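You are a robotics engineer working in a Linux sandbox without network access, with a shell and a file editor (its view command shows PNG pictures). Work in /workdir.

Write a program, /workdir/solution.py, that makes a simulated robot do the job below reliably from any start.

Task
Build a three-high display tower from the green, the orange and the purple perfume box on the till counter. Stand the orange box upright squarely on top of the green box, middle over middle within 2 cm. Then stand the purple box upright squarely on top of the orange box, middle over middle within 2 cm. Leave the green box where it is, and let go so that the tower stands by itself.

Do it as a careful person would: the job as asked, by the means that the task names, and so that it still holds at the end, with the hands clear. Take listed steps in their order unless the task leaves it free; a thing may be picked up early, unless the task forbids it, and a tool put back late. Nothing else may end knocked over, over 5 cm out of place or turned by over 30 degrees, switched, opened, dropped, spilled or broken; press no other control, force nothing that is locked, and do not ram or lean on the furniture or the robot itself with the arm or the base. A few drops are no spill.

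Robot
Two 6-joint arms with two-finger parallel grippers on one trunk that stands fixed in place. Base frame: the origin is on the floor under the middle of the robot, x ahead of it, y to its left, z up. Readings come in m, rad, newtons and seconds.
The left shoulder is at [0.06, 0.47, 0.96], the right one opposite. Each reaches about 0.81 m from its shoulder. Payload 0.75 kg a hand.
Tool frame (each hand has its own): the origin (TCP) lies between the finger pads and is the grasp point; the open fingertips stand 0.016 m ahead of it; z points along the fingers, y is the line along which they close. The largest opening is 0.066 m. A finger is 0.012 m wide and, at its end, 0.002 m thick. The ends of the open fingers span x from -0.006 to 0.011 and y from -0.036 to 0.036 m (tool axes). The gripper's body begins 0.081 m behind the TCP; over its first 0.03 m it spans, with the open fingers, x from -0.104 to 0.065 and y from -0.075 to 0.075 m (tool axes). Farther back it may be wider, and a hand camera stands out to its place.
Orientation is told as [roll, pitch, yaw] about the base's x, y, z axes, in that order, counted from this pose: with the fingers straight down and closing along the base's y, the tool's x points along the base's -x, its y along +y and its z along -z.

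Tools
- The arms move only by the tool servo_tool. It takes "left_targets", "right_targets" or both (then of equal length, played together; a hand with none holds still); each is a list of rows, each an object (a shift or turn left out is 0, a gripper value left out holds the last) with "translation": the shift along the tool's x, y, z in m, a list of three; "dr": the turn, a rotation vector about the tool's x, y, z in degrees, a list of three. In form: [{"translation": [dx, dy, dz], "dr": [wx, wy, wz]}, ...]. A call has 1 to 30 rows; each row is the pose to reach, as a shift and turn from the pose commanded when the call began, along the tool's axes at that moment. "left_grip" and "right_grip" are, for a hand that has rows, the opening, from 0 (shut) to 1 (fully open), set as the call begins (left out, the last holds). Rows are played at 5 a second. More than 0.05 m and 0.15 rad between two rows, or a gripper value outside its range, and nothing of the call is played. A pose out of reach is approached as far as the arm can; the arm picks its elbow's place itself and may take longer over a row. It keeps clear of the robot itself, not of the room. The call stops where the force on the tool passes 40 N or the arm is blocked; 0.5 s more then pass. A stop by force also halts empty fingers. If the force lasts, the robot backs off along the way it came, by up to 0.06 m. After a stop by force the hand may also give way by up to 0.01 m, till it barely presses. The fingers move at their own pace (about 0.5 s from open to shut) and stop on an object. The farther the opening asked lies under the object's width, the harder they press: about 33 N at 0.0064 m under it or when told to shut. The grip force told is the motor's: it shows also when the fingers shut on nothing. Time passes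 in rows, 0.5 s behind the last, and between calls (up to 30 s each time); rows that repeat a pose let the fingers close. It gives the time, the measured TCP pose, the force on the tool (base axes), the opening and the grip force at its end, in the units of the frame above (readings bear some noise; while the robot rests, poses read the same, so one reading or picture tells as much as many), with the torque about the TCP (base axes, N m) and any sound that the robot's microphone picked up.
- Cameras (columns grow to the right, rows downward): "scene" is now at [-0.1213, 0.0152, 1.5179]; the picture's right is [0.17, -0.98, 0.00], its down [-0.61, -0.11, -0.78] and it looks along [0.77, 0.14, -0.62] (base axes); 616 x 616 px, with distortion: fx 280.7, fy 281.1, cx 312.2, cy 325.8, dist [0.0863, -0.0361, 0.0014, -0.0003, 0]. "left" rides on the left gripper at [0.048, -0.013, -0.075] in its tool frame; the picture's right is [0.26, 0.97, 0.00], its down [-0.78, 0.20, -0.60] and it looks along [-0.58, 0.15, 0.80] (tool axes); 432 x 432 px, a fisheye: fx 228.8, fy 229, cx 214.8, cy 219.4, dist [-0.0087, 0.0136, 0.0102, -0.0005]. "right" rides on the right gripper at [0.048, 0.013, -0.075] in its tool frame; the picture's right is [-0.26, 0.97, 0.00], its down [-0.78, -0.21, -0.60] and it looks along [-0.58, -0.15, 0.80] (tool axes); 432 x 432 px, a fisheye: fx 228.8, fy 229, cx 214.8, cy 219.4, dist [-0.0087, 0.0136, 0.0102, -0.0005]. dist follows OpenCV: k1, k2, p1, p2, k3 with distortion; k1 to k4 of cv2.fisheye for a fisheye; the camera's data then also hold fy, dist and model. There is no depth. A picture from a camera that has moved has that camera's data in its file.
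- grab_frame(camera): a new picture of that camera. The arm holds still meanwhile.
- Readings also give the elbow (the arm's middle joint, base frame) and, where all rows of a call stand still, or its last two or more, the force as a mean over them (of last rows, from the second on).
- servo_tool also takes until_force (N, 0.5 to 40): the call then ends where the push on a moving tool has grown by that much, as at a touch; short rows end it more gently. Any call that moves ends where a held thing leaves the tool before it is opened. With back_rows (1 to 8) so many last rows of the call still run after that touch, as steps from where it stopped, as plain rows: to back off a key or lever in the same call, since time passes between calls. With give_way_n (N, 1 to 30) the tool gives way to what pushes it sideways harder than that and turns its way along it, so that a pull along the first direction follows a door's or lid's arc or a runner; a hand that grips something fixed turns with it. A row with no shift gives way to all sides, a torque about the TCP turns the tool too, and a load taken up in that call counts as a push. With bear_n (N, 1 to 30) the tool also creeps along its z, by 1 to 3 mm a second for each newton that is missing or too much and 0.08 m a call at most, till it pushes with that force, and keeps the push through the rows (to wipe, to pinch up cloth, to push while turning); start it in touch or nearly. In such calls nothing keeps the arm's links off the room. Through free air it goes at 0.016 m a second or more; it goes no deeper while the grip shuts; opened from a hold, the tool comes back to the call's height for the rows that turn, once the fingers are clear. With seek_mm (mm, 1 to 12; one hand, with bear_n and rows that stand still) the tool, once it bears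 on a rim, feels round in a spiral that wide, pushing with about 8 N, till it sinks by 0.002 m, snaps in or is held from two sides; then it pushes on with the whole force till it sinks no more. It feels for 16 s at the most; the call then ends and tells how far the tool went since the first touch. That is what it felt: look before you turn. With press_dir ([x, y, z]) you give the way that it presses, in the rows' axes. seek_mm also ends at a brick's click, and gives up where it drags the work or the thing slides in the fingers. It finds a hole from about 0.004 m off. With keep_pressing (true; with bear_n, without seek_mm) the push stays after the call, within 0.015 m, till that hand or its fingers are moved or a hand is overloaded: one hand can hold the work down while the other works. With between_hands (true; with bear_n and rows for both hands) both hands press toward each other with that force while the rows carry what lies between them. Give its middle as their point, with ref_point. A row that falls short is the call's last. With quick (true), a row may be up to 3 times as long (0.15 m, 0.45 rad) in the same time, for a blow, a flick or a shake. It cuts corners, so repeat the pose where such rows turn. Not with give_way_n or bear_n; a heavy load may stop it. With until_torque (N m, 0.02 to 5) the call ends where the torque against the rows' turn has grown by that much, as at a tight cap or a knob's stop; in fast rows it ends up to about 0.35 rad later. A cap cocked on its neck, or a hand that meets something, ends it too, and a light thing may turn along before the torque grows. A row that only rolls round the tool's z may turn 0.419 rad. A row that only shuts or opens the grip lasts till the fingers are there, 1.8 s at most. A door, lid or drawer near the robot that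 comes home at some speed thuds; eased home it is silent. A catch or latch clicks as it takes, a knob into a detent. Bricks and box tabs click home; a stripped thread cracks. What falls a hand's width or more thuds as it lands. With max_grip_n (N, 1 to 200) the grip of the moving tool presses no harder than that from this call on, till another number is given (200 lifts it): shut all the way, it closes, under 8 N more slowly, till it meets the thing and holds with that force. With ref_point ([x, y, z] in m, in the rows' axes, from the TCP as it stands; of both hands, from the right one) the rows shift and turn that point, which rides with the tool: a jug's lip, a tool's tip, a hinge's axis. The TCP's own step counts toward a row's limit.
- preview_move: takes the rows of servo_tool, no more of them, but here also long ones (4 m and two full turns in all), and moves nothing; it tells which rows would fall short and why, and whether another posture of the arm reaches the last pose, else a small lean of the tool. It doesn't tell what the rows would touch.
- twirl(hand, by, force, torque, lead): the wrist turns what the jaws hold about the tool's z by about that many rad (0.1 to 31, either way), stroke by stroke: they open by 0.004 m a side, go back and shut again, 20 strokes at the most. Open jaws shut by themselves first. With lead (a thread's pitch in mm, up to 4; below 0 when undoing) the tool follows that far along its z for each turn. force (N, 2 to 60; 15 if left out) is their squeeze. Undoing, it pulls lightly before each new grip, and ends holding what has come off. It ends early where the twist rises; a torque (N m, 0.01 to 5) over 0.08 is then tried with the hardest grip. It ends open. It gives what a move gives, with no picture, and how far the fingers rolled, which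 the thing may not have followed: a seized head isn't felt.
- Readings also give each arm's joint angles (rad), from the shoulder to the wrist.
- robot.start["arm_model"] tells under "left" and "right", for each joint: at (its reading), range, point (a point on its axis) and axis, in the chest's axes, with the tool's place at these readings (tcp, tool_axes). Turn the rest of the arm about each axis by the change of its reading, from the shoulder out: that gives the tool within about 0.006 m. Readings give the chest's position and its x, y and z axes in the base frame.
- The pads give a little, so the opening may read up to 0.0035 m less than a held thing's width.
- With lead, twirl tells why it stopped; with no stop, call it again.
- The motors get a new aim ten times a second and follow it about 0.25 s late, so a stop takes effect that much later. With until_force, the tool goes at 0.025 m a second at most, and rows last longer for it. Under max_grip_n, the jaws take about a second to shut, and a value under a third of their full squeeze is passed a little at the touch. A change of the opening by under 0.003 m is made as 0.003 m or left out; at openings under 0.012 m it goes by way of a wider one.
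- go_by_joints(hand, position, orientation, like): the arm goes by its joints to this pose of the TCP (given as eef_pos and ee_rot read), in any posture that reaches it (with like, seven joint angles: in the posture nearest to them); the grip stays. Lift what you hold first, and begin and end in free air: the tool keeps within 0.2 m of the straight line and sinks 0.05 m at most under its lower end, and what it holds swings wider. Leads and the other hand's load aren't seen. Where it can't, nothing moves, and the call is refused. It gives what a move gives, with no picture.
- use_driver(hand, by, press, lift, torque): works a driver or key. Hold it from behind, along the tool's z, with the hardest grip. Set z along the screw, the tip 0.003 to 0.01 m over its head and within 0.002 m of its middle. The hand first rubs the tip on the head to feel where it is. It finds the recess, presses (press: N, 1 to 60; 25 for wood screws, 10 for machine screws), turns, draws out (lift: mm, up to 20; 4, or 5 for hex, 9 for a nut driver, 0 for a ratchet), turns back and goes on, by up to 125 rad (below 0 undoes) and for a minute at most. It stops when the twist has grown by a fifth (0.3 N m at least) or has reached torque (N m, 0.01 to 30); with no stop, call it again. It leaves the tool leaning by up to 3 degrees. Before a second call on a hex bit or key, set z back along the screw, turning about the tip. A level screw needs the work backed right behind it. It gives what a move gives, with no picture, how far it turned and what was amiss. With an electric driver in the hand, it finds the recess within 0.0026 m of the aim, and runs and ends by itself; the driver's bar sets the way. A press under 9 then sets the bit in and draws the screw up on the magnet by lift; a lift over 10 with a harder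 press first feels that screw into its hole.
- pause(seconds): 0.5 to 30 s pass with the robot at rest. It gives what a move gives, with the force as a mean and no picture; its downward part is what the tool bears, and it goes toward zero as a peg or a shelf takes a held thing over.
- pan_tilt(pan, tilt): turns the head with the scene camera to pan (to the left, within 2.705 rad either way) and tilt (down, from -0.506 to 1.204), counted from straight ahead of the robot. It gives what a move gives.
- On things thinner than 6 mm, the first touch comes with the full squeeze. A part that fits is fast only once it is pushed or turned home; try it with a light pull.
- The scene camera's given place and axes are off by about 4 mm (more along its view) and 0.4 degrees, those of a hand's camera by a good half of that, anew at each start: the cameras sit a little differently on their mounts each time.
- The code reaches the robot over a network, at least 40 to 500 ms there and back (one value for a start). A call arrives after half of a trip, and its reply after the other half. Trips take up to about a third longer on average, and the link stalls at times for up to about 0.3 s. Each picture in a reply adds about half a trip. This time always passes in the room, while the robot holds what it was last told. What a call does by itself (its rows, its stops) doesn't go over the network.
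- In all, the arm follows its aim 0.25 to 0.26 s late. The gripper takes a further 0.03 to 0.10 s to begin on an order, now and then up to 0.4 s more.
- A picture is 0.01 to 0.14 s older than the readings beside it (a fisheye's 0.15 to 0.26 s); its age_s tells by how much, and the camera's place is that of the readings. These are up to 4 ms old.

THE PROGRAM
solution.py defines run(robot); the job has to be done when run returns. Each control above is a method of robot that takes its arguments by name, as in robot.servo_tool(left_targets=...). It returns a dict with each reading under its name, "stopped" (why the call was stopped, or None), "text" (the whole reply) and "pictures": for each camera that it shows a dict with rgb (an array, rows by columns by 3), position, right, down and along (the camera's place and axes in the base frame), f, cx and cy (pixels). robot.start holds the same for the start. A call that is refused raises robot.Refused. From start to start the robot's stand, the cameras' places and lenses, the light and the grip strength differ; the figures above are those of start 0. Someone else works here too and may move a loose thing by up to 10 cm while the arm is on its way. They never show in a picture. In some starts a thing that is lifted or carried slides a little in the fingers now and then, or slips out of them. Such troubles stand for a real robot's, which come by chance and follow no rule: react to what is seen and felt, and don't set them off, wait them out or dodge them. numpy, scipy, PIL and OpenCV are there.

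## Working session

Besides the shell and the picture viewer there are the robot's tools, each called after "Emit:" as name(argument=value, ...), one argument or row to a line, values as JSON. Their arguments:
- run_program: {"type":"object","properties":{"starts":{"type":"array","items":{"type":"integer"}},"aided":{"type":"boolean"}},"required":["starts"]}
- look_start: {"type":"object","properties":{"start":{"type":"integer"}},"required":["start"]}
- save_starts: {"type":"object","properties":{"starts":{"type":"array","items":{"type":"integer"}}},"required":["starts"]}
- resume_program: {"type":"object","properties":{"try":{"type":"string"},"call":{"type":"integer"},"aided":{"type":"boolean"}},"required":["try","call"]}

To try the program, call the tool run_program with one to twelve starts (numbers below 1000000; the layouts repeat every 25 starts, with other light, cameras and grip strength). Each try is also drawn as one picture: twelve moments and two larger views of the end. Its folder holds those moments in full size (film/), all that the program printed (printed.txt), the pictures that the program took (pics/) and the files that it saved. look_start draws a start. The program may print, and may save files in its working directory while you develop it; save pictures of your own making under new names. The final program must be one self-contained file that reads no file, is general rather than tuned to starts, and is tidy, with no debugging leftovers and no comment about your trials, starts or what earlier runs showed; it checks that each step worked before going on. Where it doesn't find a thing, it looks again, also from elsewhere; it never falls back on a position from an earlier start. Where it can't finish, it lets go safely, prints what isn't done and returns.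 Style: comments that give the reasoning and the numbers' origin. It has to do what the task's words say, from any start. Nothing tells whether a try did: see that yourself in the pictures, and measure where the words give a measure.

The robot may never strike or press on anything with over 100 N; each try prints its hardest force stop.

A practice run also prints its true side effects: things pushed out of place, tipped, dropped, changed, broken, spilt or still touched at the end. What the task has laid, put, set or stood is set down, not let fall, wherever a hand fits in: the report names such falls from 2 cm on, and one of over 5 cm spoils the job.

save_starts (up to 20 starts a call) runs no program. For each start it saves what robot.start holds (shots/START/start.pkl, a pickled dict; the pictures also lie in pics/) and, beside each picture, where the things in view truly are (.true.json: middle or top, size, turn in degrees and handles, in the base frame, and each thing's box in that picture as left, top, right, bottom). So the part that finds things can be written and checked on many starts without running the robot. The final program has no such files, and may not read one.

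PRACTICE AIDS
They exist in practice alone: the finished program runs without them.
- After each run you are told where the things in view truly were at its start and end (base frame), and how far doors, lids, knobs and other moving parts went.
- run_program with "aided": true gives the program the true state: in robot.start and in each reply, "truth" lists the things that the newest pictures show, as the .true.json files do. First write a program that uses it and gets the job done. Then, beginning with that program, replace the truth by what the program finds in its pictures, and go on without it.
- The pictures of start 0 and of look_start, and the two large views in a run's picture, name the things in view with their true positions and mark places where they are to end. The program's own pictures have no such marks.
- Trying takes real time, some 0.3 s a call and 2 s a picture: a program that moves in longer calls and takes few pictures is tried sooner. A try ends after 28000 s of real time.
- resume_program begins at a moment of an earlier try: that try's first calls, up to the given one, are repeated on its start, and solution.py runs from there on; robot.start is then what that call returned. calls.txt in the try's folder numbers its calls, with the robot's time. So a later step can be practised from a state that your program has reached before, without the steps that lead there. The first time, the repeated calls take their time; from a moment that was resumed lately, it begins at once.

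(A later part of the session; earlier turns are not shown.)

View /workdir/dev/m1.png

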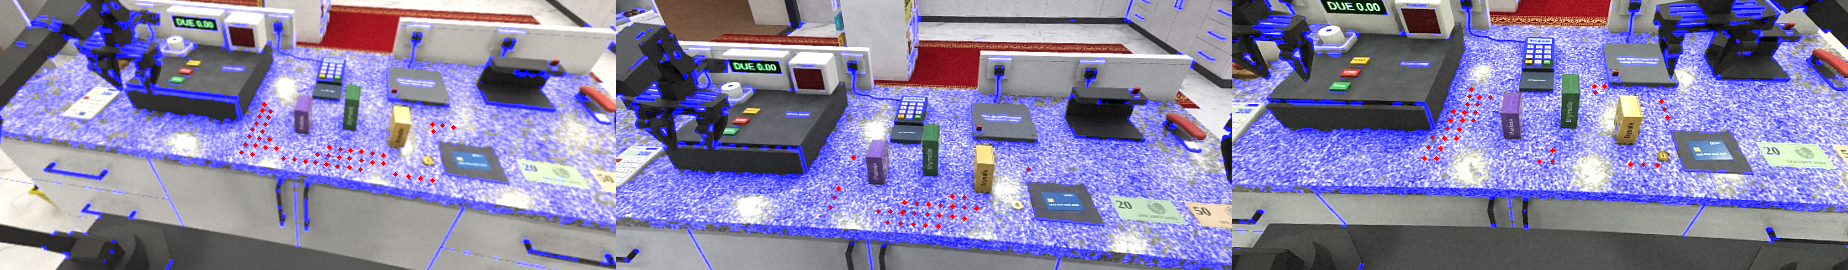

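```bash
cd /workdir && cat build.sh && wc -l src/*.py && cat src/a_base.py src/b_vision.py
```

```text
#!/bin/bash
cd /workdir
if [ "$1" = final ]; then cat src/[a-y]_*.py > solution.py; else cat src/*_*.py > solution.py; fi
python3 -m py_compile solution.py
  134 src/a_base.py
  296 src/b_vision.py
  159 src/c_arm.py
  109 src/d_track.py
  192 src/e_plan.py
  207 src/f_task.py
   69 src/z_debug.py
 1166 total
"""Stack the orange perfume box on the green one and the purple box on the orange one.

The tower's top is out of reach with the fingers pointing down, so a box is taken from the
robot's side, across its narrow width, with the hand nearly level. The head camera finds the
boxes and judges the result. The arm's readings are off by about a centimetre and some degrees,
so all close work goes by the hand camera: the boxes' outlines in it tell where the hand truly
is and how a box sits in the fingers.
"""
import copy
import itertools
from collections import namedtuple

import cv2
import numpy as np
from scipy import ndimage
from scipy.spatial.transform import Rotation

DEG = np.pi / 180

# The shop, as measured: the counter's height, each box's length, width and height (m), and the
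# hue of its card (degrees) with half of the saturation that it usually shows.
COUNTER_Z = 0.900
SIZE = {"green": np.array([0.070, 0.042, 0.125]),
        "orange": np.array([0.070, 0.042, 0.095]),
        "purple": np.array([0.070, 0.042, 0.095])}
HUE = {"green": (130, 0.12), "orange": (41, 0.16), "purple": (261, 0.15)}
STANDS_ON = {"orange": "green", "purple": "orange"}
CORNERS = np.array(list(itertools.product((-0.5, 0.5), repeat=3)))

# The gripper, from the robot's description (tool frame, m).
FINGERS_DOWN = np.diag([-1.0, 1.0, -1.0])
FULL_OPENING = 0.066
FINGERTIP = 0.016
BODY_BACK, BODY_BELOW, BODY_ABOVE, BODY_SIDE = 0.081, 0.065, 0.104, 0.075
# Cross-sections that enclose a finger as the hand camera shows it: z, x from, x to, thickness.
FINGER = [(0.017, -0.008, 0.008, 0.004), (-0.025, -0.022, 0.017, 0.026), (-0.070, -0.040, 0.026, 0.042)]


class Trouble(Exception):
    """A step did not work out; the hand backs off and the job is looked at afresh."""


# ---------------------------------------------------------------------------------- geometry

inv = np.linalg.inv
norm = np.linalg.norm


def frame(position=(0, 0, 0), turn=(0, 0, 0)):
    """A 4 x 4 pose from a position and a rotation vector."""
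    pose = np.eye(4)
    pose[:3, :3] = cv2.Rodrigues(np.array(turn, float))[0]
    pose[:3, 3] = position
    return pose


def apply(pose, points):
    return np.asarray(points) @ pose[:3, :3].T + pose[:3, 3]


def turn_of(matrix):
    return Rotation.from_matrix(matrix[:3, :3]).as_rotvec()


def nudged(pose, change):
    """The pose shifted by change[:3] and turned about its own origin by change[3:]."""
    result = frame(pose[:3, 3] + change[:3], change[3:])
    result[:3, :3] = result[:3, :3] @ pose[:3, :3]
    return result


def gap(pose, goal):
    """The change that nudges pose into goal."""
    return np.r_[goal[:3, 3] - pose[:3, 3], turn_of(goal[:3, :3] @ pose[:3, :3].T)]


def spread(shift, degrees):
    """Standard deviations for the six numbers of a nudge."""
    return np.r_[np.ones(3) * shift, np.ones(3) * degrees * DEG]


def tool_pose(position, heading, dip):
    """The fingers point along heading, dip below the level, and close along a level line."""
    axes = Rotation.from_euler("xyz", [0, dip - np.pi / 2, heading]).as_matrix() @ FINGERS_DOWN
    return frame(position, turn_of(axes))


def heading_of(pose):
    """The compass direction at right angles to the pose's y axis (tools and boxes alike)."""
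    return np.arctan2(-pose[0, 1], pose[1, 1])


def beside(pose, ahead=0.0, left=0.0, up=0.0):
    """The pose shifted along level axes that follow its heading."""
    return frame(apply(frame(turn=(0, 0, heading_of(pose))), [ahead, left, up])) @ pose


def height_of(colour, pose):
    return np.abs(pose[2, :3]) @ SIZE[colour]


def foot_of(colour, pose):
    return pose[2, 3] - height_of(colour, pose) / 2


def distance_to_box(colour, pose, points):
    outside = np.abs(apply(inv(pose), points)) - SIZE[colour] / 2
    return norm(np.maximum(outside, 0), axis=1).min()


def lattice(low, high, spacing):
    """Points that fill an axis-aligned block."""
    axes = [np.linspace(a, b, int(np.ceil((b - a) / spacing)) + 1) for a, b in zip(low, high)]
    return np.stack(np.meshgrid(*axes), -1).reshape(-1, 3)


def finger_slices(opening, count):
    """The corners of count slices through the finger on the tool's +y side."""
    known = np.array(FINGER)[::-1]
    slices = []
    for z in np.linspace(known[0, 0], known[-1, 0], count):
        low, high, thick = (np.interp(z, known[:, 0], known[:, i]) for i in (1, 2, 3))
        slices.append([(x, opening / 2 + y, z) for x in (low, high) for y in (0, thick)])
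    return np.array(slices)


def hand_points(opening):
    """Points all over the fingers, the gripper's body and the wrist, to check clearance with."""
    finger = finger_slices(opening, 8).reshape(-1, 3)
    body = lattice((-BODY_ABOVE, -BODY_SIDE, -BODY_BACK - 0.04), (BODY_BELOW, BODY_SIDE, -BODY_BACK), 0.025)
    wrist = lattice((-0.04, -0.04, -0.24), (0.04, 0.04, -0.12), 0.04)
    return np.vstack([finger, finger * [1, -1, 1], body, wrist])


# ------------------------------------------------------------------------------------ vision

def sample(image, pixels):
    """The image's values at (column, row) places; 0 outside it."""
    return ndimage.map_coordinates(image, [pixels[..., 1], pixels[..., 0]], order=1)


class View:
    """One picture: its lens, the camera's place as read, and where each box's colour shows."""

    def __init__(self, picture):
        self.lens = picture
        self.pose = frame(picture["position"],
                          turn_of(np.array([picture[axis] for axis in ("right", "down", "along")]).T))
        self.fisheye = picture.get("model") == "fisheye"

        # Most of the shop is grey, which gives away the camera's colour cast.
        rgb = np.asarray(picture["rgb"], np.float32)
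        self.grey = rgb.mean(2)
        plain = (self.grey > 40) & (self.grey < 220) & (np.ptp(rgb, axis=2) < 0.25 * self.grey)
        if plain.any():
            rgb = rgb / np.median(rgb[plain] / self.grey[plain][:, None], axis=0)
        rgb = cv2.GaussianBlur(rgb, (0, 0), 0.6)
        # Where a lamp is mirrored, the picture is burnt out and says nothing about colour.
        self.glare = (cv2.blur(self.grey, (3, 3)) > 225).astype(np.float32)

        # In the plane of hues the granite's black and white specks all vanish. A box's tint is
        # linear in the pixel values, so blur does not shift its edges.
        red = rgb[..., 0] - (rgb[..., 1] + rgb[..., 2]) / 2
        lime = (rgb[..., 1] - rgb[..., 2]) * np.sqrt(3) / 2
        self.saturation = np.hypot(red, lime) / (rgb.max(2) + 20)
        self.tint, self.mask = {}, {}
        for colour, (hue, saturation) in HUE.items():
            along = red * np.cos(hue * DEG) + lime * np.sin(hue * DEG)
            across = lime * np.cos(hue * DEG) - red * np.sin(hue * DEG)
            # 4 grey levels cover the grain; the hue may be off by 23 degrees. Print is filled in.
            coloured = (along > 4 + saturation * rgb.max(2)) & (np.abs(across) < np.tan(23 * DEG) * along)
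            self.tint[colour] = along
            self.mask[colour] = ndimage.binary_fill_holes(coloured).astype(np.float32)

        # Where a box can be seen at all: the fisheye's image circle has a radius of 1.14 f.
        self.clear = np.pad(np.ones(np.subtract(self.grey.shape, 2), np.float32), 1)
        if self.fisheye:
            row, column = np.indices(self.grey.shape)
            self.clear[np.hypot(column - picture["cx"], row - picture["cy"]) > 1.14 * picture["f"]] = 0

    def project(self, points):
        """Pixels of points in the camera's frame, by OpenCV's two lens models."""
        lens, k = self.lens, self.lens["dist"]
        x, y, z = np.moveaxis(points, -1, 0)
        # The polynomials hold only within the field of view, hence the caps.
        if self.fisheye:
            radius = np.maximum(np.hypot(x, y), 1e-9)
            t = np.minimum(np.arctan2(radius, z), 1.6)
            scale = t * (1 + k[0] * t**2 + k[1] * t**4 + k[2] * t**6 + k[3] * t**8) / radius
            u, v = x * scale, y * scale
        else:
            x, y = x / np.maximum(z, 0.01), y / np.maximum(z, 0.01)
            r2 = np.minimum(x * x + y * y, 2.5)
            scale = 1 + k[0] * r2 + k[1] * r2**2 + k[4] * r2**3
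            u = x * scale + 2 * k[2] * x * y + k[3] * (r2 + 2 * x * x)
            v = y * scale + 2 * k[3] * x * y + k[2] * (r2 + 2 * y * y)
        return np.stack([lens["cx"] + lens["f"] * u, lens["cy"] + lens["fy"] * v], -1)

    def point_at_height(self, pixel, z):
        """Where the ray through a pixel of the head camera meets a level plane, or None."""
        lens = self.lens
        matrix = np.array([[lens["f"], 0, lens["cx"]], [0, lens["fy"], lens["cy"]], [0, 0, 1]])
        flat = cv2.undistortPoints(np.array([[pixel]], float), matrix, np.array(lens["dist"], float))
        ray = self.pose[:3, :3] @ np.r_[flat.ravel(), 1]
        return self.pose[:3, 3] + ray * (z - self.pose[2, 3]) / ray[2] if ray[2] < -0.05 else None

    def block_fingers(self, mount, opening):
        """Rule out the pixels that the fingers cover; mount is the camera's pose in the tool."""
        for side in (1, -1):
            slices = self.project(apply(inv(mount), finger_slices(opening, 16) * [1, side, 1]))
            for pair in zip(slices, slices[1:]):
                cv2.fillConvexPoly(self.clear, cv2.convexHull(np.vstack(pair).round().astype(np.int32)), 0)


def outline(colour, pose, spacing):
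    """Points (box frame) on a box's outline and on the creases round its lit top, as a camera
    sees them. With each come its edge's direction, the way into the face whose colour ends there,
    the cosine at which that face is seen, and whether it lies on a crease."""
    half, eye, unit = SIZE[colour] / 2, inv(pose)[:3, 3], np.eye(3)
    rows = [np.empty((0, 11))]
    for (face, other), sign, other_sign in itertools.product(itertools.permutations(range(3), 2), (-1, 1), (-1, 1)):
        crease = other_sign * eye[other] > half[other]
        if sign * eye[face] <= half[face] or (crease and (other, other_sign) != (2, 1)):
            continue
        axis = 3 - face - other
        count = max(4, int(2 * half[axis] / spacing))
        shares = np.linspace(-1, 1, count + 2)[1:-1, None]
        points = (shares * unit[axis] + sign * unit[face] + other_sign * unit[other]) * half
        cosine = (sign * eye[face] - half[face]) / norm(points - eye, axis=1)
        rows.append(np.c_[points, np.tile(np.r_[unit[axis], -other_sign * unit[other]], (count, 1)),
                          cosine, np.full(count, crease)])
    rows = np.vstack(rows)
    return rows[:, :3], rows[:, 3:6], rows[:, 6:9], rows[:, 9], rows[:, 10] > 0


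def hidden(colour, poses, points):
    """Which of a box's points (camera frame) lie behind another box or within 1 mm of that."""
    result = np.zeros(len(points), bool)
    for other in poses.keys() - {colour}:
        back, half = inv(poses[other]), SIZE[other] / 2 + 0.001
        rays = apply(back, points) - back[:3, 3] + 1e-12
        low, high = (-half - back[:3, 3]) / rays, (half - back[:3, 3]) / rays
        enter, leave = np.minimum(low, high).max(1), np.maximum(low, high).min(1)
        result |= (enter < np.minimum(leave, 1)) & (leave > 0)
    return result


Edges = namedtuple("Edges", "points pixels normals expected")


def match_edges(view, colour, poses, reach):
    """Find a box's edges within reach pixels of where they are expected."""
    pose = poses[colour]
    spacing = max(0.002, 2.5 * norm(pose[:3, 3]) / view.lens["f"])
    points, directions, inward, cosine, crease = outline(colour, pose, spacing)
    pixels = view.project(apply(pose, points))
    along = view.project(apply(pose, points + 1e-4 * directions)) - pixels
    along /= norm(along, axis=1, keepdims=True) + 1e-12
    outward = along[:, ::-1] * [1, -1]
    outward *= np.sign(np.sum(outward * (pixels - view.project(apply(pose, points + 1e-4 * inward))), 1))[:, None]
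    seen = ~hidden(colour, poses, apply(pose, points)) & (sample(view.glare, pixels - 3 * outward) < 0.5)
    for step in (-3, 0, 3):
        seen &= sample(view.clear, pixels + step * outward) > 0.99

    steps = np.arange(-reach - 3, reach + 3.1, 0.5)
    lines = pixels[:, None] + steps[None, :, None] * outward[:, None]
    mask, each = sample(view.mask[colour], lines), np.arange(len(points))
    if reach > 3:
        # From afar: the cut that leaves most colour inside and least outside, which print cannot fool.
        clear = sample(view.clear, lines)
        best = np.cumsum((mask - 0.4) * clear, 1)[:, :-3].argmax(1)
        found = (best > 3) & (best < len(steps) - 4) & (clear[each, best + 3] > 0.99) & ~crease
        offset = steps[best]
    else:
        # From near: where the tint falls, or at a crease the brightness rises, most steeply;
        # a parabola gives the fraction of a pixel.
        tint, grey = (sum(sample(image, lines + step * along[:, None]) for step in (-1, 0, 1))
                      for image in (view.tint[colour], view.grey))
        fall = ndimage.gaussian_filter1d(np.where(crease[:, None], grey, -tint), 1.6, order=1, mode="nearest")
        best = fall[:, 5:-5].argmax(1) + 5
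        before, peak, after = (fall[each, best + step] for step in (-1, 0, 1))
        distinct = np.where(crease, grey[each, best + 5] > 1.25 * grey[each, best - 5],
                            tint[each, best + 5] < 0.6 * tint[each, best - 5])
        found = (peak >= np.maximum(before, after)) & (mask[each, best - 5] > 0.5) & distinct
        offset = steps[best] + 0.25 * (after - before) / np.maximum(2 * peak - before - after, 1e-6)
    found &= seen
    # At a grazing view (under about 17 degrees) the film on a box mirrors the room, so a face's
    # edge is not missed there.
    expected = int(np.sum(seen & (found | ((cosine > 0.3) & ~crease))))
    return Edges(points[found], (pixels + offset[:, None] * outward)[found], outward[found], expected)


Fit = namedtuple("Fit", "change covariance matched expected")


def fit_outlines(view, poses_for, covariance, start=None, reaches=(14, 14, 8, 5, 3, 3, 2, 2)):
    """Fit the boxes' outlines to a picture by robust Gauss-Newton steps, in an ever narrower band.

    poses_for(change) gives the boxes' poses in the camera's frame; covariance tells how large
    a change is likely.
    """
    prior = inv(covariance)
    change = np.zeros(len(prior)) if start is None else start

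    def misses(trial):
        poses = poses_for(trial)
        return [np.sum((view.project(apply(poses[colour], e.points)) - e.pixels) * e.normals, 1)
                for colour, e in edges.items()]

    for reach in reaches:
        expected = poses_for(change)
        edges = {colour: match_edges(view, colour, expected, reach) for colour in expected}
        miss = np.concatenate(misses(change))
        slope = np.stack([np.concatenate(misses(change + step)) - miss
                          for step in 1e-5 * np.eye(len(change))], 1) / 1e-5
        scale = max(0.5, reach / 4)
        for _ in range(4):
            # Neighbouring points share their errors, so each counts as three times less sure.
            weight = 1 / (1 + (miss / scale) ** 2) / (3 * scale) ** 2
            information = slope.T @ (slope * weight[:, None]) + prior
            change = change - np.linalg.solve(information, slope.T @ (weight * miss) + prior @ change)
            miss = np.concatenate(misses(change))
    matched = {colour: int(np.sum(np.abs(m) < 1.3)) for colour, m in zip(edges, misses(change))}
    return Fit(change, inv(information), matched, {colour: e.expected for colour, e in edges.items()})


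# The ways a box can rest, as turns from upright: standing, on a narrow side, on a broad side.
RESTS = [(0, 0, 0), (0, np.pi / 2, 0), (np.pi / 2, 0, 0)]


def within(corners, pixels):
    """Which pixels lie inside the convex hull of the corners."""
    hull = cv2.convexHull(corners.astype(np.float32))[:, 0]
    sides, offsets = np.roll(hull, -1, 0) - hull, pixels[:, None] - hull
    return np.all(sides[:, 0] * offsets[..., 1] >= sides[:, 1] * offsets[..., 0], 1)


def likeness(view, colour, pose, blob):
    """How well a box at this pose explains a blob: shared area over joint area, and shading."""
    corners = apply(pose, CORNERS * SIZE[colour])
    drawn = view.project(apply(inv(view.pose), corners))
    low, high = np.clip([np.floor(drawn.min(0)), np.ceil(drawn.max(0))], 0, np.subtract(blob.shape[::-1], 1))
    pixels = lattice(np.r_[low, 0], np.r_[high, 0], 1)[:, :2].round().astype(int)
    pixels = pixels[within(drawn, pixels)]
    columns, rows = pixels.T
    shared = blob[rows, columns]
    # Glare, and another box that covers part of this one, count neither way.
    own = shared | (view.glare[rows, columns] > 0)
    covered = view.clear[rows, columns] == 0
    overlap = shared.sum() / (blob.sum() + np.sum(~own & ~covered))
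    # From the head, a standing and a lying box have much the same outline. The top face tells them
    # apart: the lamps light it far more than the sides, unless another box stands on it.
    top = within(drawn[corners[:, 2] > pose[2, 3]], pixels)
    known = own | (top & covered)
    if not shared.any() or top[known].all() or not top[known].any():
        return overlap, 0.0
    grey = view.grey[rows, columns]
    lit = np.where(top & covered & ~own, 2 * np.median(grey[shared]), grey)
    return overlap, np.corrcoef(top[known], lit[known])[0, 1]


def find_box(view, colour, support=None):
    """The pose of a box in a picture of the head camera, or None.

    It may rest on the counter in any way, or on support: the middle of another box's top.
    """
    view = copy.copy(view)
    view.clear = view.clear * (sum(view.mask[other] for other in SIZE if other != colour) == 0)
    labels, _ = ndimage.label(ndimage.binary_closing(view.mask[colour] > 0, iterations=2))
    areas = np.bincount(labels.ravel())
    best, best_score = None, 0.0
    # A box covers some 700 pixels, the coin a tenth of that.
    for label in np.flatnonzero(areas[1:] > 150) + 1:
        blob = labels == label
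        middle = ndimage.center_of_mass(blob)[::-1]
        for rest, on_box in itertools.product(RESTS, {False, support is not None}):
            z = (support[2] if on_box else COUNTER_Z) + height_of(colour, frame(turn=rest)) / 2
            place = view.point_at_height(middle, z)
            # Only what is within the arms' reach counts; the shelves hold boxes of all colours.
            if place is None or not (0.15 < place[0] < 0.9 and abs(place[1]) < 0.7):
                continue
            if on_box and norm(place[:2] - support[:2]) > 0.07:
                continue
            for heading in np.arange(-60, 91, 30) * DEG:
                guess = frame(place, (0, 0, heading)) @ frame(turn=rest)

                def moved(change):
                    return nudged(guess, np.r_[change[:2], 0, 0, 0, change[2]])

                fit = fit_outlines(view, lambda change: {colour: inv(view.pose) @ moved(change)},
                                   np.diag([0.03, 0.03, 25 * DEG]) ** 2, reaches=(12, 7, 4, 3, 2))
                overlap, shading = likeness(view, colour, moved(fit.change), blob)
                # A true fit overlaps by about 0.9; glare or a finger in the way may cost some of that.
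                if overlap > 0.6 and overlap + 0.5 * shading > best_score:
                    best, best_score = moved(fit.change), overlap + 0.5 * shading
    return best


def find_boxes(view, colours):
    """The poses of those boxes that the head camera shows, from the tower's foot upward."""
    boxes = {}
    for colour in colours:
        lower = STANDS_ON.get(colour)
        top = boxes[lower][:3, 3] + [0, 0, height_of(lower, boxes[lower]) / 2] if lower in boxes else None
        pose = find_box(view, colour, top)
        if pose is not None:
            boxes[colour] = pose
    if not boxes:
        return boxes

    # Once more all together, now that it is known which box hides which.
    def moved(change):
        return {colour: nudged(pose, np.r_[part[:2], 0, 0, 0, part[2]])
                for (colour, pose), part in zip(boxes.items(), change.reshape(-1, 3))}

    fit = fit_outlines(view, lambda change: {c: inv(view.pose) @ pose for c, pose in moved(change).items()},
                       np.diag([0.01, 0.01, 10 * DEG] * len(boxes)) ** 2, reaches=(5, 3, 2, 2, 2))
    return moved(fit.change)


def bare_counter(view, boxes):
    """A map of the head camera's pixels that show bare granite: grey, and speckled at least half
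    as much as the granite beside the boxes."""
    speckle = cv2.blur(np.abs(view.grey - cv2.medianBlur(view.grey, 5)), (5, 5)) / (cv2.blur(view.grey, (5, 5)) + 60)
    ring = [[pose[0, 3] + 0.07 * np.cos(a), pose[1, 3] + 0.07 * np.sin(a), COUNTER_Z]
            for pose in boxes.values() for a in np.linspace(70, 290, 12) * DEG]
    usual = np.median(sample(speckle, view.project(apply(inv(view.pose), ring))))
    return ((speckle > 0.5 * usual) & (cv2.blur(view.saturation, (3, 3)) < 0.12)).astype(np.float32)
```

```bash
cd /workdir && cat src/c_arm.py src/d_track.py
```

```text
# -------------------------------------------------------------------------------------- arms

JOINTS = [0, 1, 3, 4, 5, 6]  # The third of the seven readings is no real joint.
SHOULDER, ELBOW, WRIST = 1, 2, 4
# On turning round, a joint stays put until its command has crossed a band of friction. These are
# four fifths of the measured bands (rad), so that making up for them does not overshoot.
FRICTION_BAND = np.array([0.004, 0.034, 0.014, 0.006, 0.007, 0.006])
# The elbow is straight at 0.2 rad and the wrist at 0; past that the arm would change its posture.
STRAIGHTEST_ELBOW, STRAIGHTEST_WRIST = 0.32, 0.2
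# Hand travel per row, 5 rows a second (m): in free air, with a box, and close to a box.
BRISK, STEADY, GENTLE = 0.030, 0.018, 0.007


class Arm:
    """One arm: its kinematics, its latest readings, and moves to true poses."""

    def __init__(self, robot, name):
        self.robot, self.name = robot, name
        model = robot.start["arm_model"][name]
        chest = frame(robot.start["chest position"], turn_of(np.array(robot.start["chest axes"]).T))
        self.zero = np.array(model["at"])[JOINTS]
        self.limits = np.array(model["range"])[JOINTS] + [0.08, -0.08]
        self.limits[[ELBOW, WRIST], 0] = STRAIGHTEST_ELBOW, STRAIGHTEST_WRIST
        self.pivots = apply(chest, model["point"])[JOINTS]
        self.axes = np.array(model["axis"])[JOINTS] @ chest[:3, :3].T
        self.axes /= norm(self.axes, axis=1, keepdims=True)
        self.tool = chest @ frame(model["tcp"], turn_of(np.array(model["tool_axes"]).T))
        self.wrist = apply(inv(self.tool), self.pivots[WRIST])
        # In front of its shoulder the hand is 0.2 m over the till and out of the head camera's way.
        self.park_position = np.array([0.30, self.pivots[SHOULDER, 1], 1.22])

        self.error = np.zeros(6)  # Nudges the read pose into the true one; the hand camera tells it.
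        self.travel = 0.0  # How far the hand has gone since then.
        self.note(robot.start)
        self.forget_command(self.angles)

    def note(self, reply):
        self.angles = np.array(reply[f"{self.name}_joint angles"])[JOINTS]
        self.opening = reply[f"{self.name}_gripper_width"]
        axes = Rotation.from_euler("xyz", reply[f"{self.name}_ee_rot"]).as_matrix() @ FINGERS_DOWN
        self.told_pose = frame(reply[f"{self.name}_eef_pos"], turn_of(axes))

    def forget_command(self, angles):
        """Start afresh from these commanded angles, not knowing which way each joint last went."""
        self.command, self.way = angles, np.zeros(6)

    @property
    def pose(self):
        """Where the tool truly is, as far as is known."""
        return nudged(self.forward(self.angles)[0], self.error)

    def forward(self, angles):
        """The tool's pose at these joint angles, and its Jacobian."""
        link, axes, pivots = np.eye(4), [], []
        for pivot, axis, angle in zip(self.pivots, self.axes, angles - self.zero):
            axes.append(link[:3, :3] @ axis)
            pivots.append(apply(link, pivot))
            step = frame(turn=axis * angle)
            step[:3, 3] = pivot - step[:3, :3] @ pivot
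            link = link @ step
        pose = link @ self.tool
        return pose, np.hstack([np.cross(axes, pose[:3, 3] - pivots), axes]).T

    def inverse(self, pose, seed, reluctance=1e-3):
        """Joint angles for a read pose. reluctance is the miss (m) that a radian of motion is worth."""
        weights = np.r_[1, 1, 1, 0.2, 0.2, 0.2]  # The hand is 0.2 m long.
        angles = seed.copy()
        for _ in range(25):
            reached, jacobian = self.forward(angles)
            jacobian = jacobian * weights[:, None]
            miss = weights * gap(reached, pose)
            # A joint that is pushed against its limit stays there, and the others do what they can.
            pull = jacobian.T @ miss
            held = ((angles <= self.limits[:, 0]) & (pull < 0)) | ((angles >= self.limits[:, 1]) & (pull > 0))
            stiffness = reluctance**2 + 0.1 * norm(miss) + 1e3 * held
            step = np.linalg.solve(jacobian.T @ jacobian + np.diag(stiffness), pull + reluctance**2 * (seed - angles))
            angles = np.clip(angles + step, *self.limits.T)
            if norm(step) < 1e-4:
                break
        return angles

    def stretch(self, pose):
        """The distance from shoulder to wrist with the tool at this true pose; 0.606 m at most."""
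        return norm(apply(nudged(pose, -self.error), self.wrist) - self.pivots[SHOULDER])

    def raised(self, pose, height):
        """The true pose lifted by the shoulder alone. That needs no more reach, and on the way
        down from it friction holds all other joints still."""
        angles = self.inverse(nudged(pose, -self.error), self.angles)
        angles[SHOULDER] -= height / norm(pose[:2, 3] - self.pivots[SHOULDER, :2])
        return nudged(self.forward(angles)[0], self.error)

    def route(self, angles, goal, pace, reluctance=1e-3):
        """Joint angles, row by row, along a straight line with a soft start and end; None if
        the arm cannot follow it."""
        start = self.forward(angles)[0]
        change = gap(start, nudged(goal, -self.error))
        count = 1 + int(np.ceil(max(norm(change[:3]), 0.3 * norm(change[3:])) / pace))
        path = [angles]
        for share in (1 - np.cos(np.linspace(0, np.pi, count + 1)[1:])) / 2:
            pose = nudged(start, share * change)
            path.append(self.inverse(pose, path[-1], reluctance))
            miss = gap(self.forward(path[-1])[0], pose)
            # A leap in the angles means that the wrist would flip over.
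            if norm(miss[:3]) > 0.012 or norm(miss[3:]) > 3 * DEG or np.abs(path[-1] - path[-2]).max() > 0.6:
                return None
        return path[1:]

    def move(self, goal, pace, reluctance=1e-3):
        """Go straight to a true pose, with each joint's command set ahead by its friction."""
        path = self.route(self.angles, goal, pace, reluctance)
        if path is None:
            raise Trouble(f"the {self.name} arm does not reach {np.round(goal[:3, 3], 2)}")
        sag = self.command - self.angles - self.way * FRICTION_BAND / 2
        commands, last = [], self.angles
        for angles in path:
            # Readings come in steps of 0.0017 rad; less than two of them is no reason to turn round.
            going = (np.abs(angles - last) > 0.003) | ((angles - last) * self.way > 0)
            self.way = np.where(going, np.sign(angles - last), self.way)
            last = np.where(going, angles, last)
            commands.append(last + sag + self.way * FRICTION_BAND / 2)
        self.play(commands)

    def lower_shoulder(self, angle):
        """Lower the shoulder alone, at about 15 mm a second at the hand."""
        turn = np.eye(6)[SHOULDER]
        start = self.command + turn * (1 - self.way) * FRICTION_BAND / 2
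        self.way[SHOULDER] = 1
        self.play([start + turn * part for part in np.linspace(0, angle, 2 + int(angle / 0.005))[1:]])

    def play(self, commands, **options):
        """Send joint commands as rows of servo_tool, within its limits of 0.05 m and 0.15 rad."""
        rows = [self.command]
        for command in commands:
            change = gap(self.forward(rows[-1])[0], self.forward(command)[0])
            count = 1 + int(max(norm(change[:3]) / 0.045, norm(change[3:]) / 0.135))
            rows.extend(np.linspace(rows[-1], command, count + 1)[1:])
        for first in range(1, len(rows), 30):
            batch, before = rows[first:first + 30], self.told_pose
            steps = [inv(self.forward(self.command)[0]) @ self.forward(row)[0] for row in batch]
            targets = [{"translation": s[:3, 3].tolist(), "dr": (turn_of(s) / DEG).tolist()} for s in steps]
            reply = self.robot.servo_tool(**{f"{self.name}_targets": targets}, **options)
            self.note(reply)
            self.command = batch[-1]
            self.travel += norm(gap(before, self.told_pose) * np.r_[1, 1, 1, 0.2, 0.2, 0.2])
            if reply["stopped"]:
                self.forget_command(self.angles)
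                raise Trouble(f"the {self.name} arm was stopped: {reply['stopped']}")

    def set_fingers(self, opening, force):
        """Open (1) or shut (0) the fingers; under a force limit that takes them about a second."""
        self.play([self.command] * 8, **{f"{self.name}_grip": opening, "max_grip_n": force})

    def park(self):
        """Go to the parking pose by an absolute move, after which the command is known exactly."""
        self.note(self.robot.go_by_joints(hand=self.name, position=self.park_position.tolist(), orientation=[0, 0, 0]))
        self.forget_command(self.inverse(tool_pose(self.park_position, 0, np.pi / 2), self.angles))


# ---------------------------------------------------------------------- tracking from the hand

# A box that is where it is thought to be shows 70 to 100 % of its outline, a moved one under half.
WELL_SEEN = 0.6


class Tracker:
    """A Kalman filter over one arm's reading error and the boxes' poses, fed by its hand camera."""

    def __init__(self, arm, boxes):
        self.arm, self.boxes = arm, dict(boxes)
        self.held = None  # The colour in the fingers; that box's pose is kept in the tool's frame.
        self.part = {colour: slice(6 * i + 6, 6 * i + 12) for i, colour in enumerate(boxes)}
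        # The readings are off by up to 6 degrees; the head camera places a box to 5 mm and 4 degrees.
        resting = np.r_[0.005, 0.005, 0.0005, 0.2 * DEG, 0.2 * DEG, 4 * DEG]
        self.covariance = np.diag(np.r_[spread(0.015, 4), np.tile(resting, len(boxes))] ** 2)
        self.first_look = True

    def where(self, colour):
        return self.arm.pose @ self.boxes[colour] if colour == self.held else self.boxes[colour]

    def all_boxes(self):
        return {colour: self.where(colour) for colour in self.boxes}

    def hold(self, colour):
        """Let a box ride with the tool from now on, or with None leave the held one where it is."""
        changed = colour or self.held
        pose = self.where(changed)
        self.boxes[changed] = inv(self.arm.pose) @ pose if colour else pose
        self.held = colour
        # A box shifts a little as the fingers shut or open.
        part = self.part[changed]
        self.covariance[part, :] = self.covariance[:, part] = 0
        self.covariance[part, part] = np.diag(spread(0.004, 3) ** 2)

    def look(self):
        """Take a picture and update all poses. Returns, for each box in view, the share of its
        outline that was found. If nothing fits, nothing is changed."""
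        arm = self.arm
        view = View(arm.robot.grab_frame(camera=arm.name)["pictures"][arm.name])
        mount, hand = inv(arm.told_pose) @ view.pose, arm.pose
        view.block_fingers(mount, arm.opening)

        def poses_for(change):
            world = inv(nudged(hand, change[:6]) @ mount)
            return {colour: (inv(mount) if colour == self.held else world) @ nudged(pose, change[self.part[colour]])
                    for colour, pose in self.boxes.items()}

        # The reading error drifts by some 3 mm and 0.6 degrees in 0.1 m. Boxes at rest stay put.
        drift = [spread(0.0007 + 0.02 * arm.travel, 0.2 + 6 * arm.travel)]
        drift += [spread(0.005, 5) if colour == self.held else np.r_[3e-4, 3e-4, 1e-5, 1e-4, 1e-4, 0.2 * DEG]
                  for colour in self.boxes]
        covariance = self.covariance + np.diag(np.concatenate(drift) ** 2)
        if self.held:
            self.follow_slide(view, mount)
        start = self.rough_turn(view, poses_for) if self.first_look else None
        fit = fit_outlines(view, poses_for, covariance, start)
        shares = {colour: fit.matched[colour] / count for colour, count in fit.expected.items() if count >= 20}

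        # A box that is not where it was must not pull at the others.
        astray = [colour for colour, share in shares.items() if share < WELL_SEEN]
        if astray:
            for colour in astray:
                view.mask[colour] = np.zeros_like(view.clear)
            fit = fit_outlines(view, poses_for, covariance, start)
        if len(astray) < len(shares):
            arm.error = gap(arm.forward(arm.angles)[0], nudged(hand, fit.change[:6]))
            self.boxes = {colour: nudged(pose, fit.change[self.part[colour]]) for colour, pose in self.boxes.items()}
            self.covariance, self.first_look, arm.travel = fit.covariance, False, 0.0
        return shares

    def rough_turn(self, view, poses_for):
        """The turn of the hand that lays the boxes best over their colours: at the first look
        they can be farther off than the search for edges goes."""
        inner = lattice([-0.45] * 3, [0.45] * 3, 0.3)
        reward = {colour: view.mask[colour] - 0.3 * view.clear for colour in self.boxes}

        def hits(change):
            return sum(sample(reward[colour], view.project(apply(pose, inner * SIZE[colour]))).sum()
                       for colour, pose in poses_for(change).items())

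        turns = lattice((-12, -12, 0), (12, 12, 0), 3) * DEG @ self.arm.pose[:3, :3].T
        return max((np.r_[0, 0, 0, turn, np.zeros(6 * len(self.boxes))] for turn in turns), key=hits)

    def follow_slide(self, view, mount):
        """If the held box has left its outline, search for it farther down and swung round the pads."""
        colour, best_share = self.held, 0.0
        before, down = self.boxes[colour], -self.arm.pose[2, :3]
        for drop, swing in itertools.product((0, 0.012, 0.024, 0.036, 0.048), (0, -12, 12, -24)):
            guess = frame(turn=(0, -swing * DEG, 0)) @ frame(drop * down) @ before
            fit = fit_outlines(view, lambda change: {colour: inv(mount) @ nudged(guess, change)},
                               np.diag([0.008, 0.002, 0.008, 2 * DEG, 8 * DEG, 2 * DEG]) ** 2)
            share = fit.matched[colour] / max(fit.expected[colour], 30)
            if share > best_share:
                self.boxes[colour], best_share = nudged(guess, fit.change), share
            if share > 0.85:
                break
        if best_share < WELL_SEEN:
            self.boxes[colour] = before

    def confirm(self, *colours):
        """Look, and insist that these boxes are seen where they should be."""
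        shares = self.look()
        for colour in colours:
            if shares.get(colour, 0) < WELL_SEEN:
                raise Trouble(f"the hand camera does not show the {colour} box where it should be")
        return shares
```

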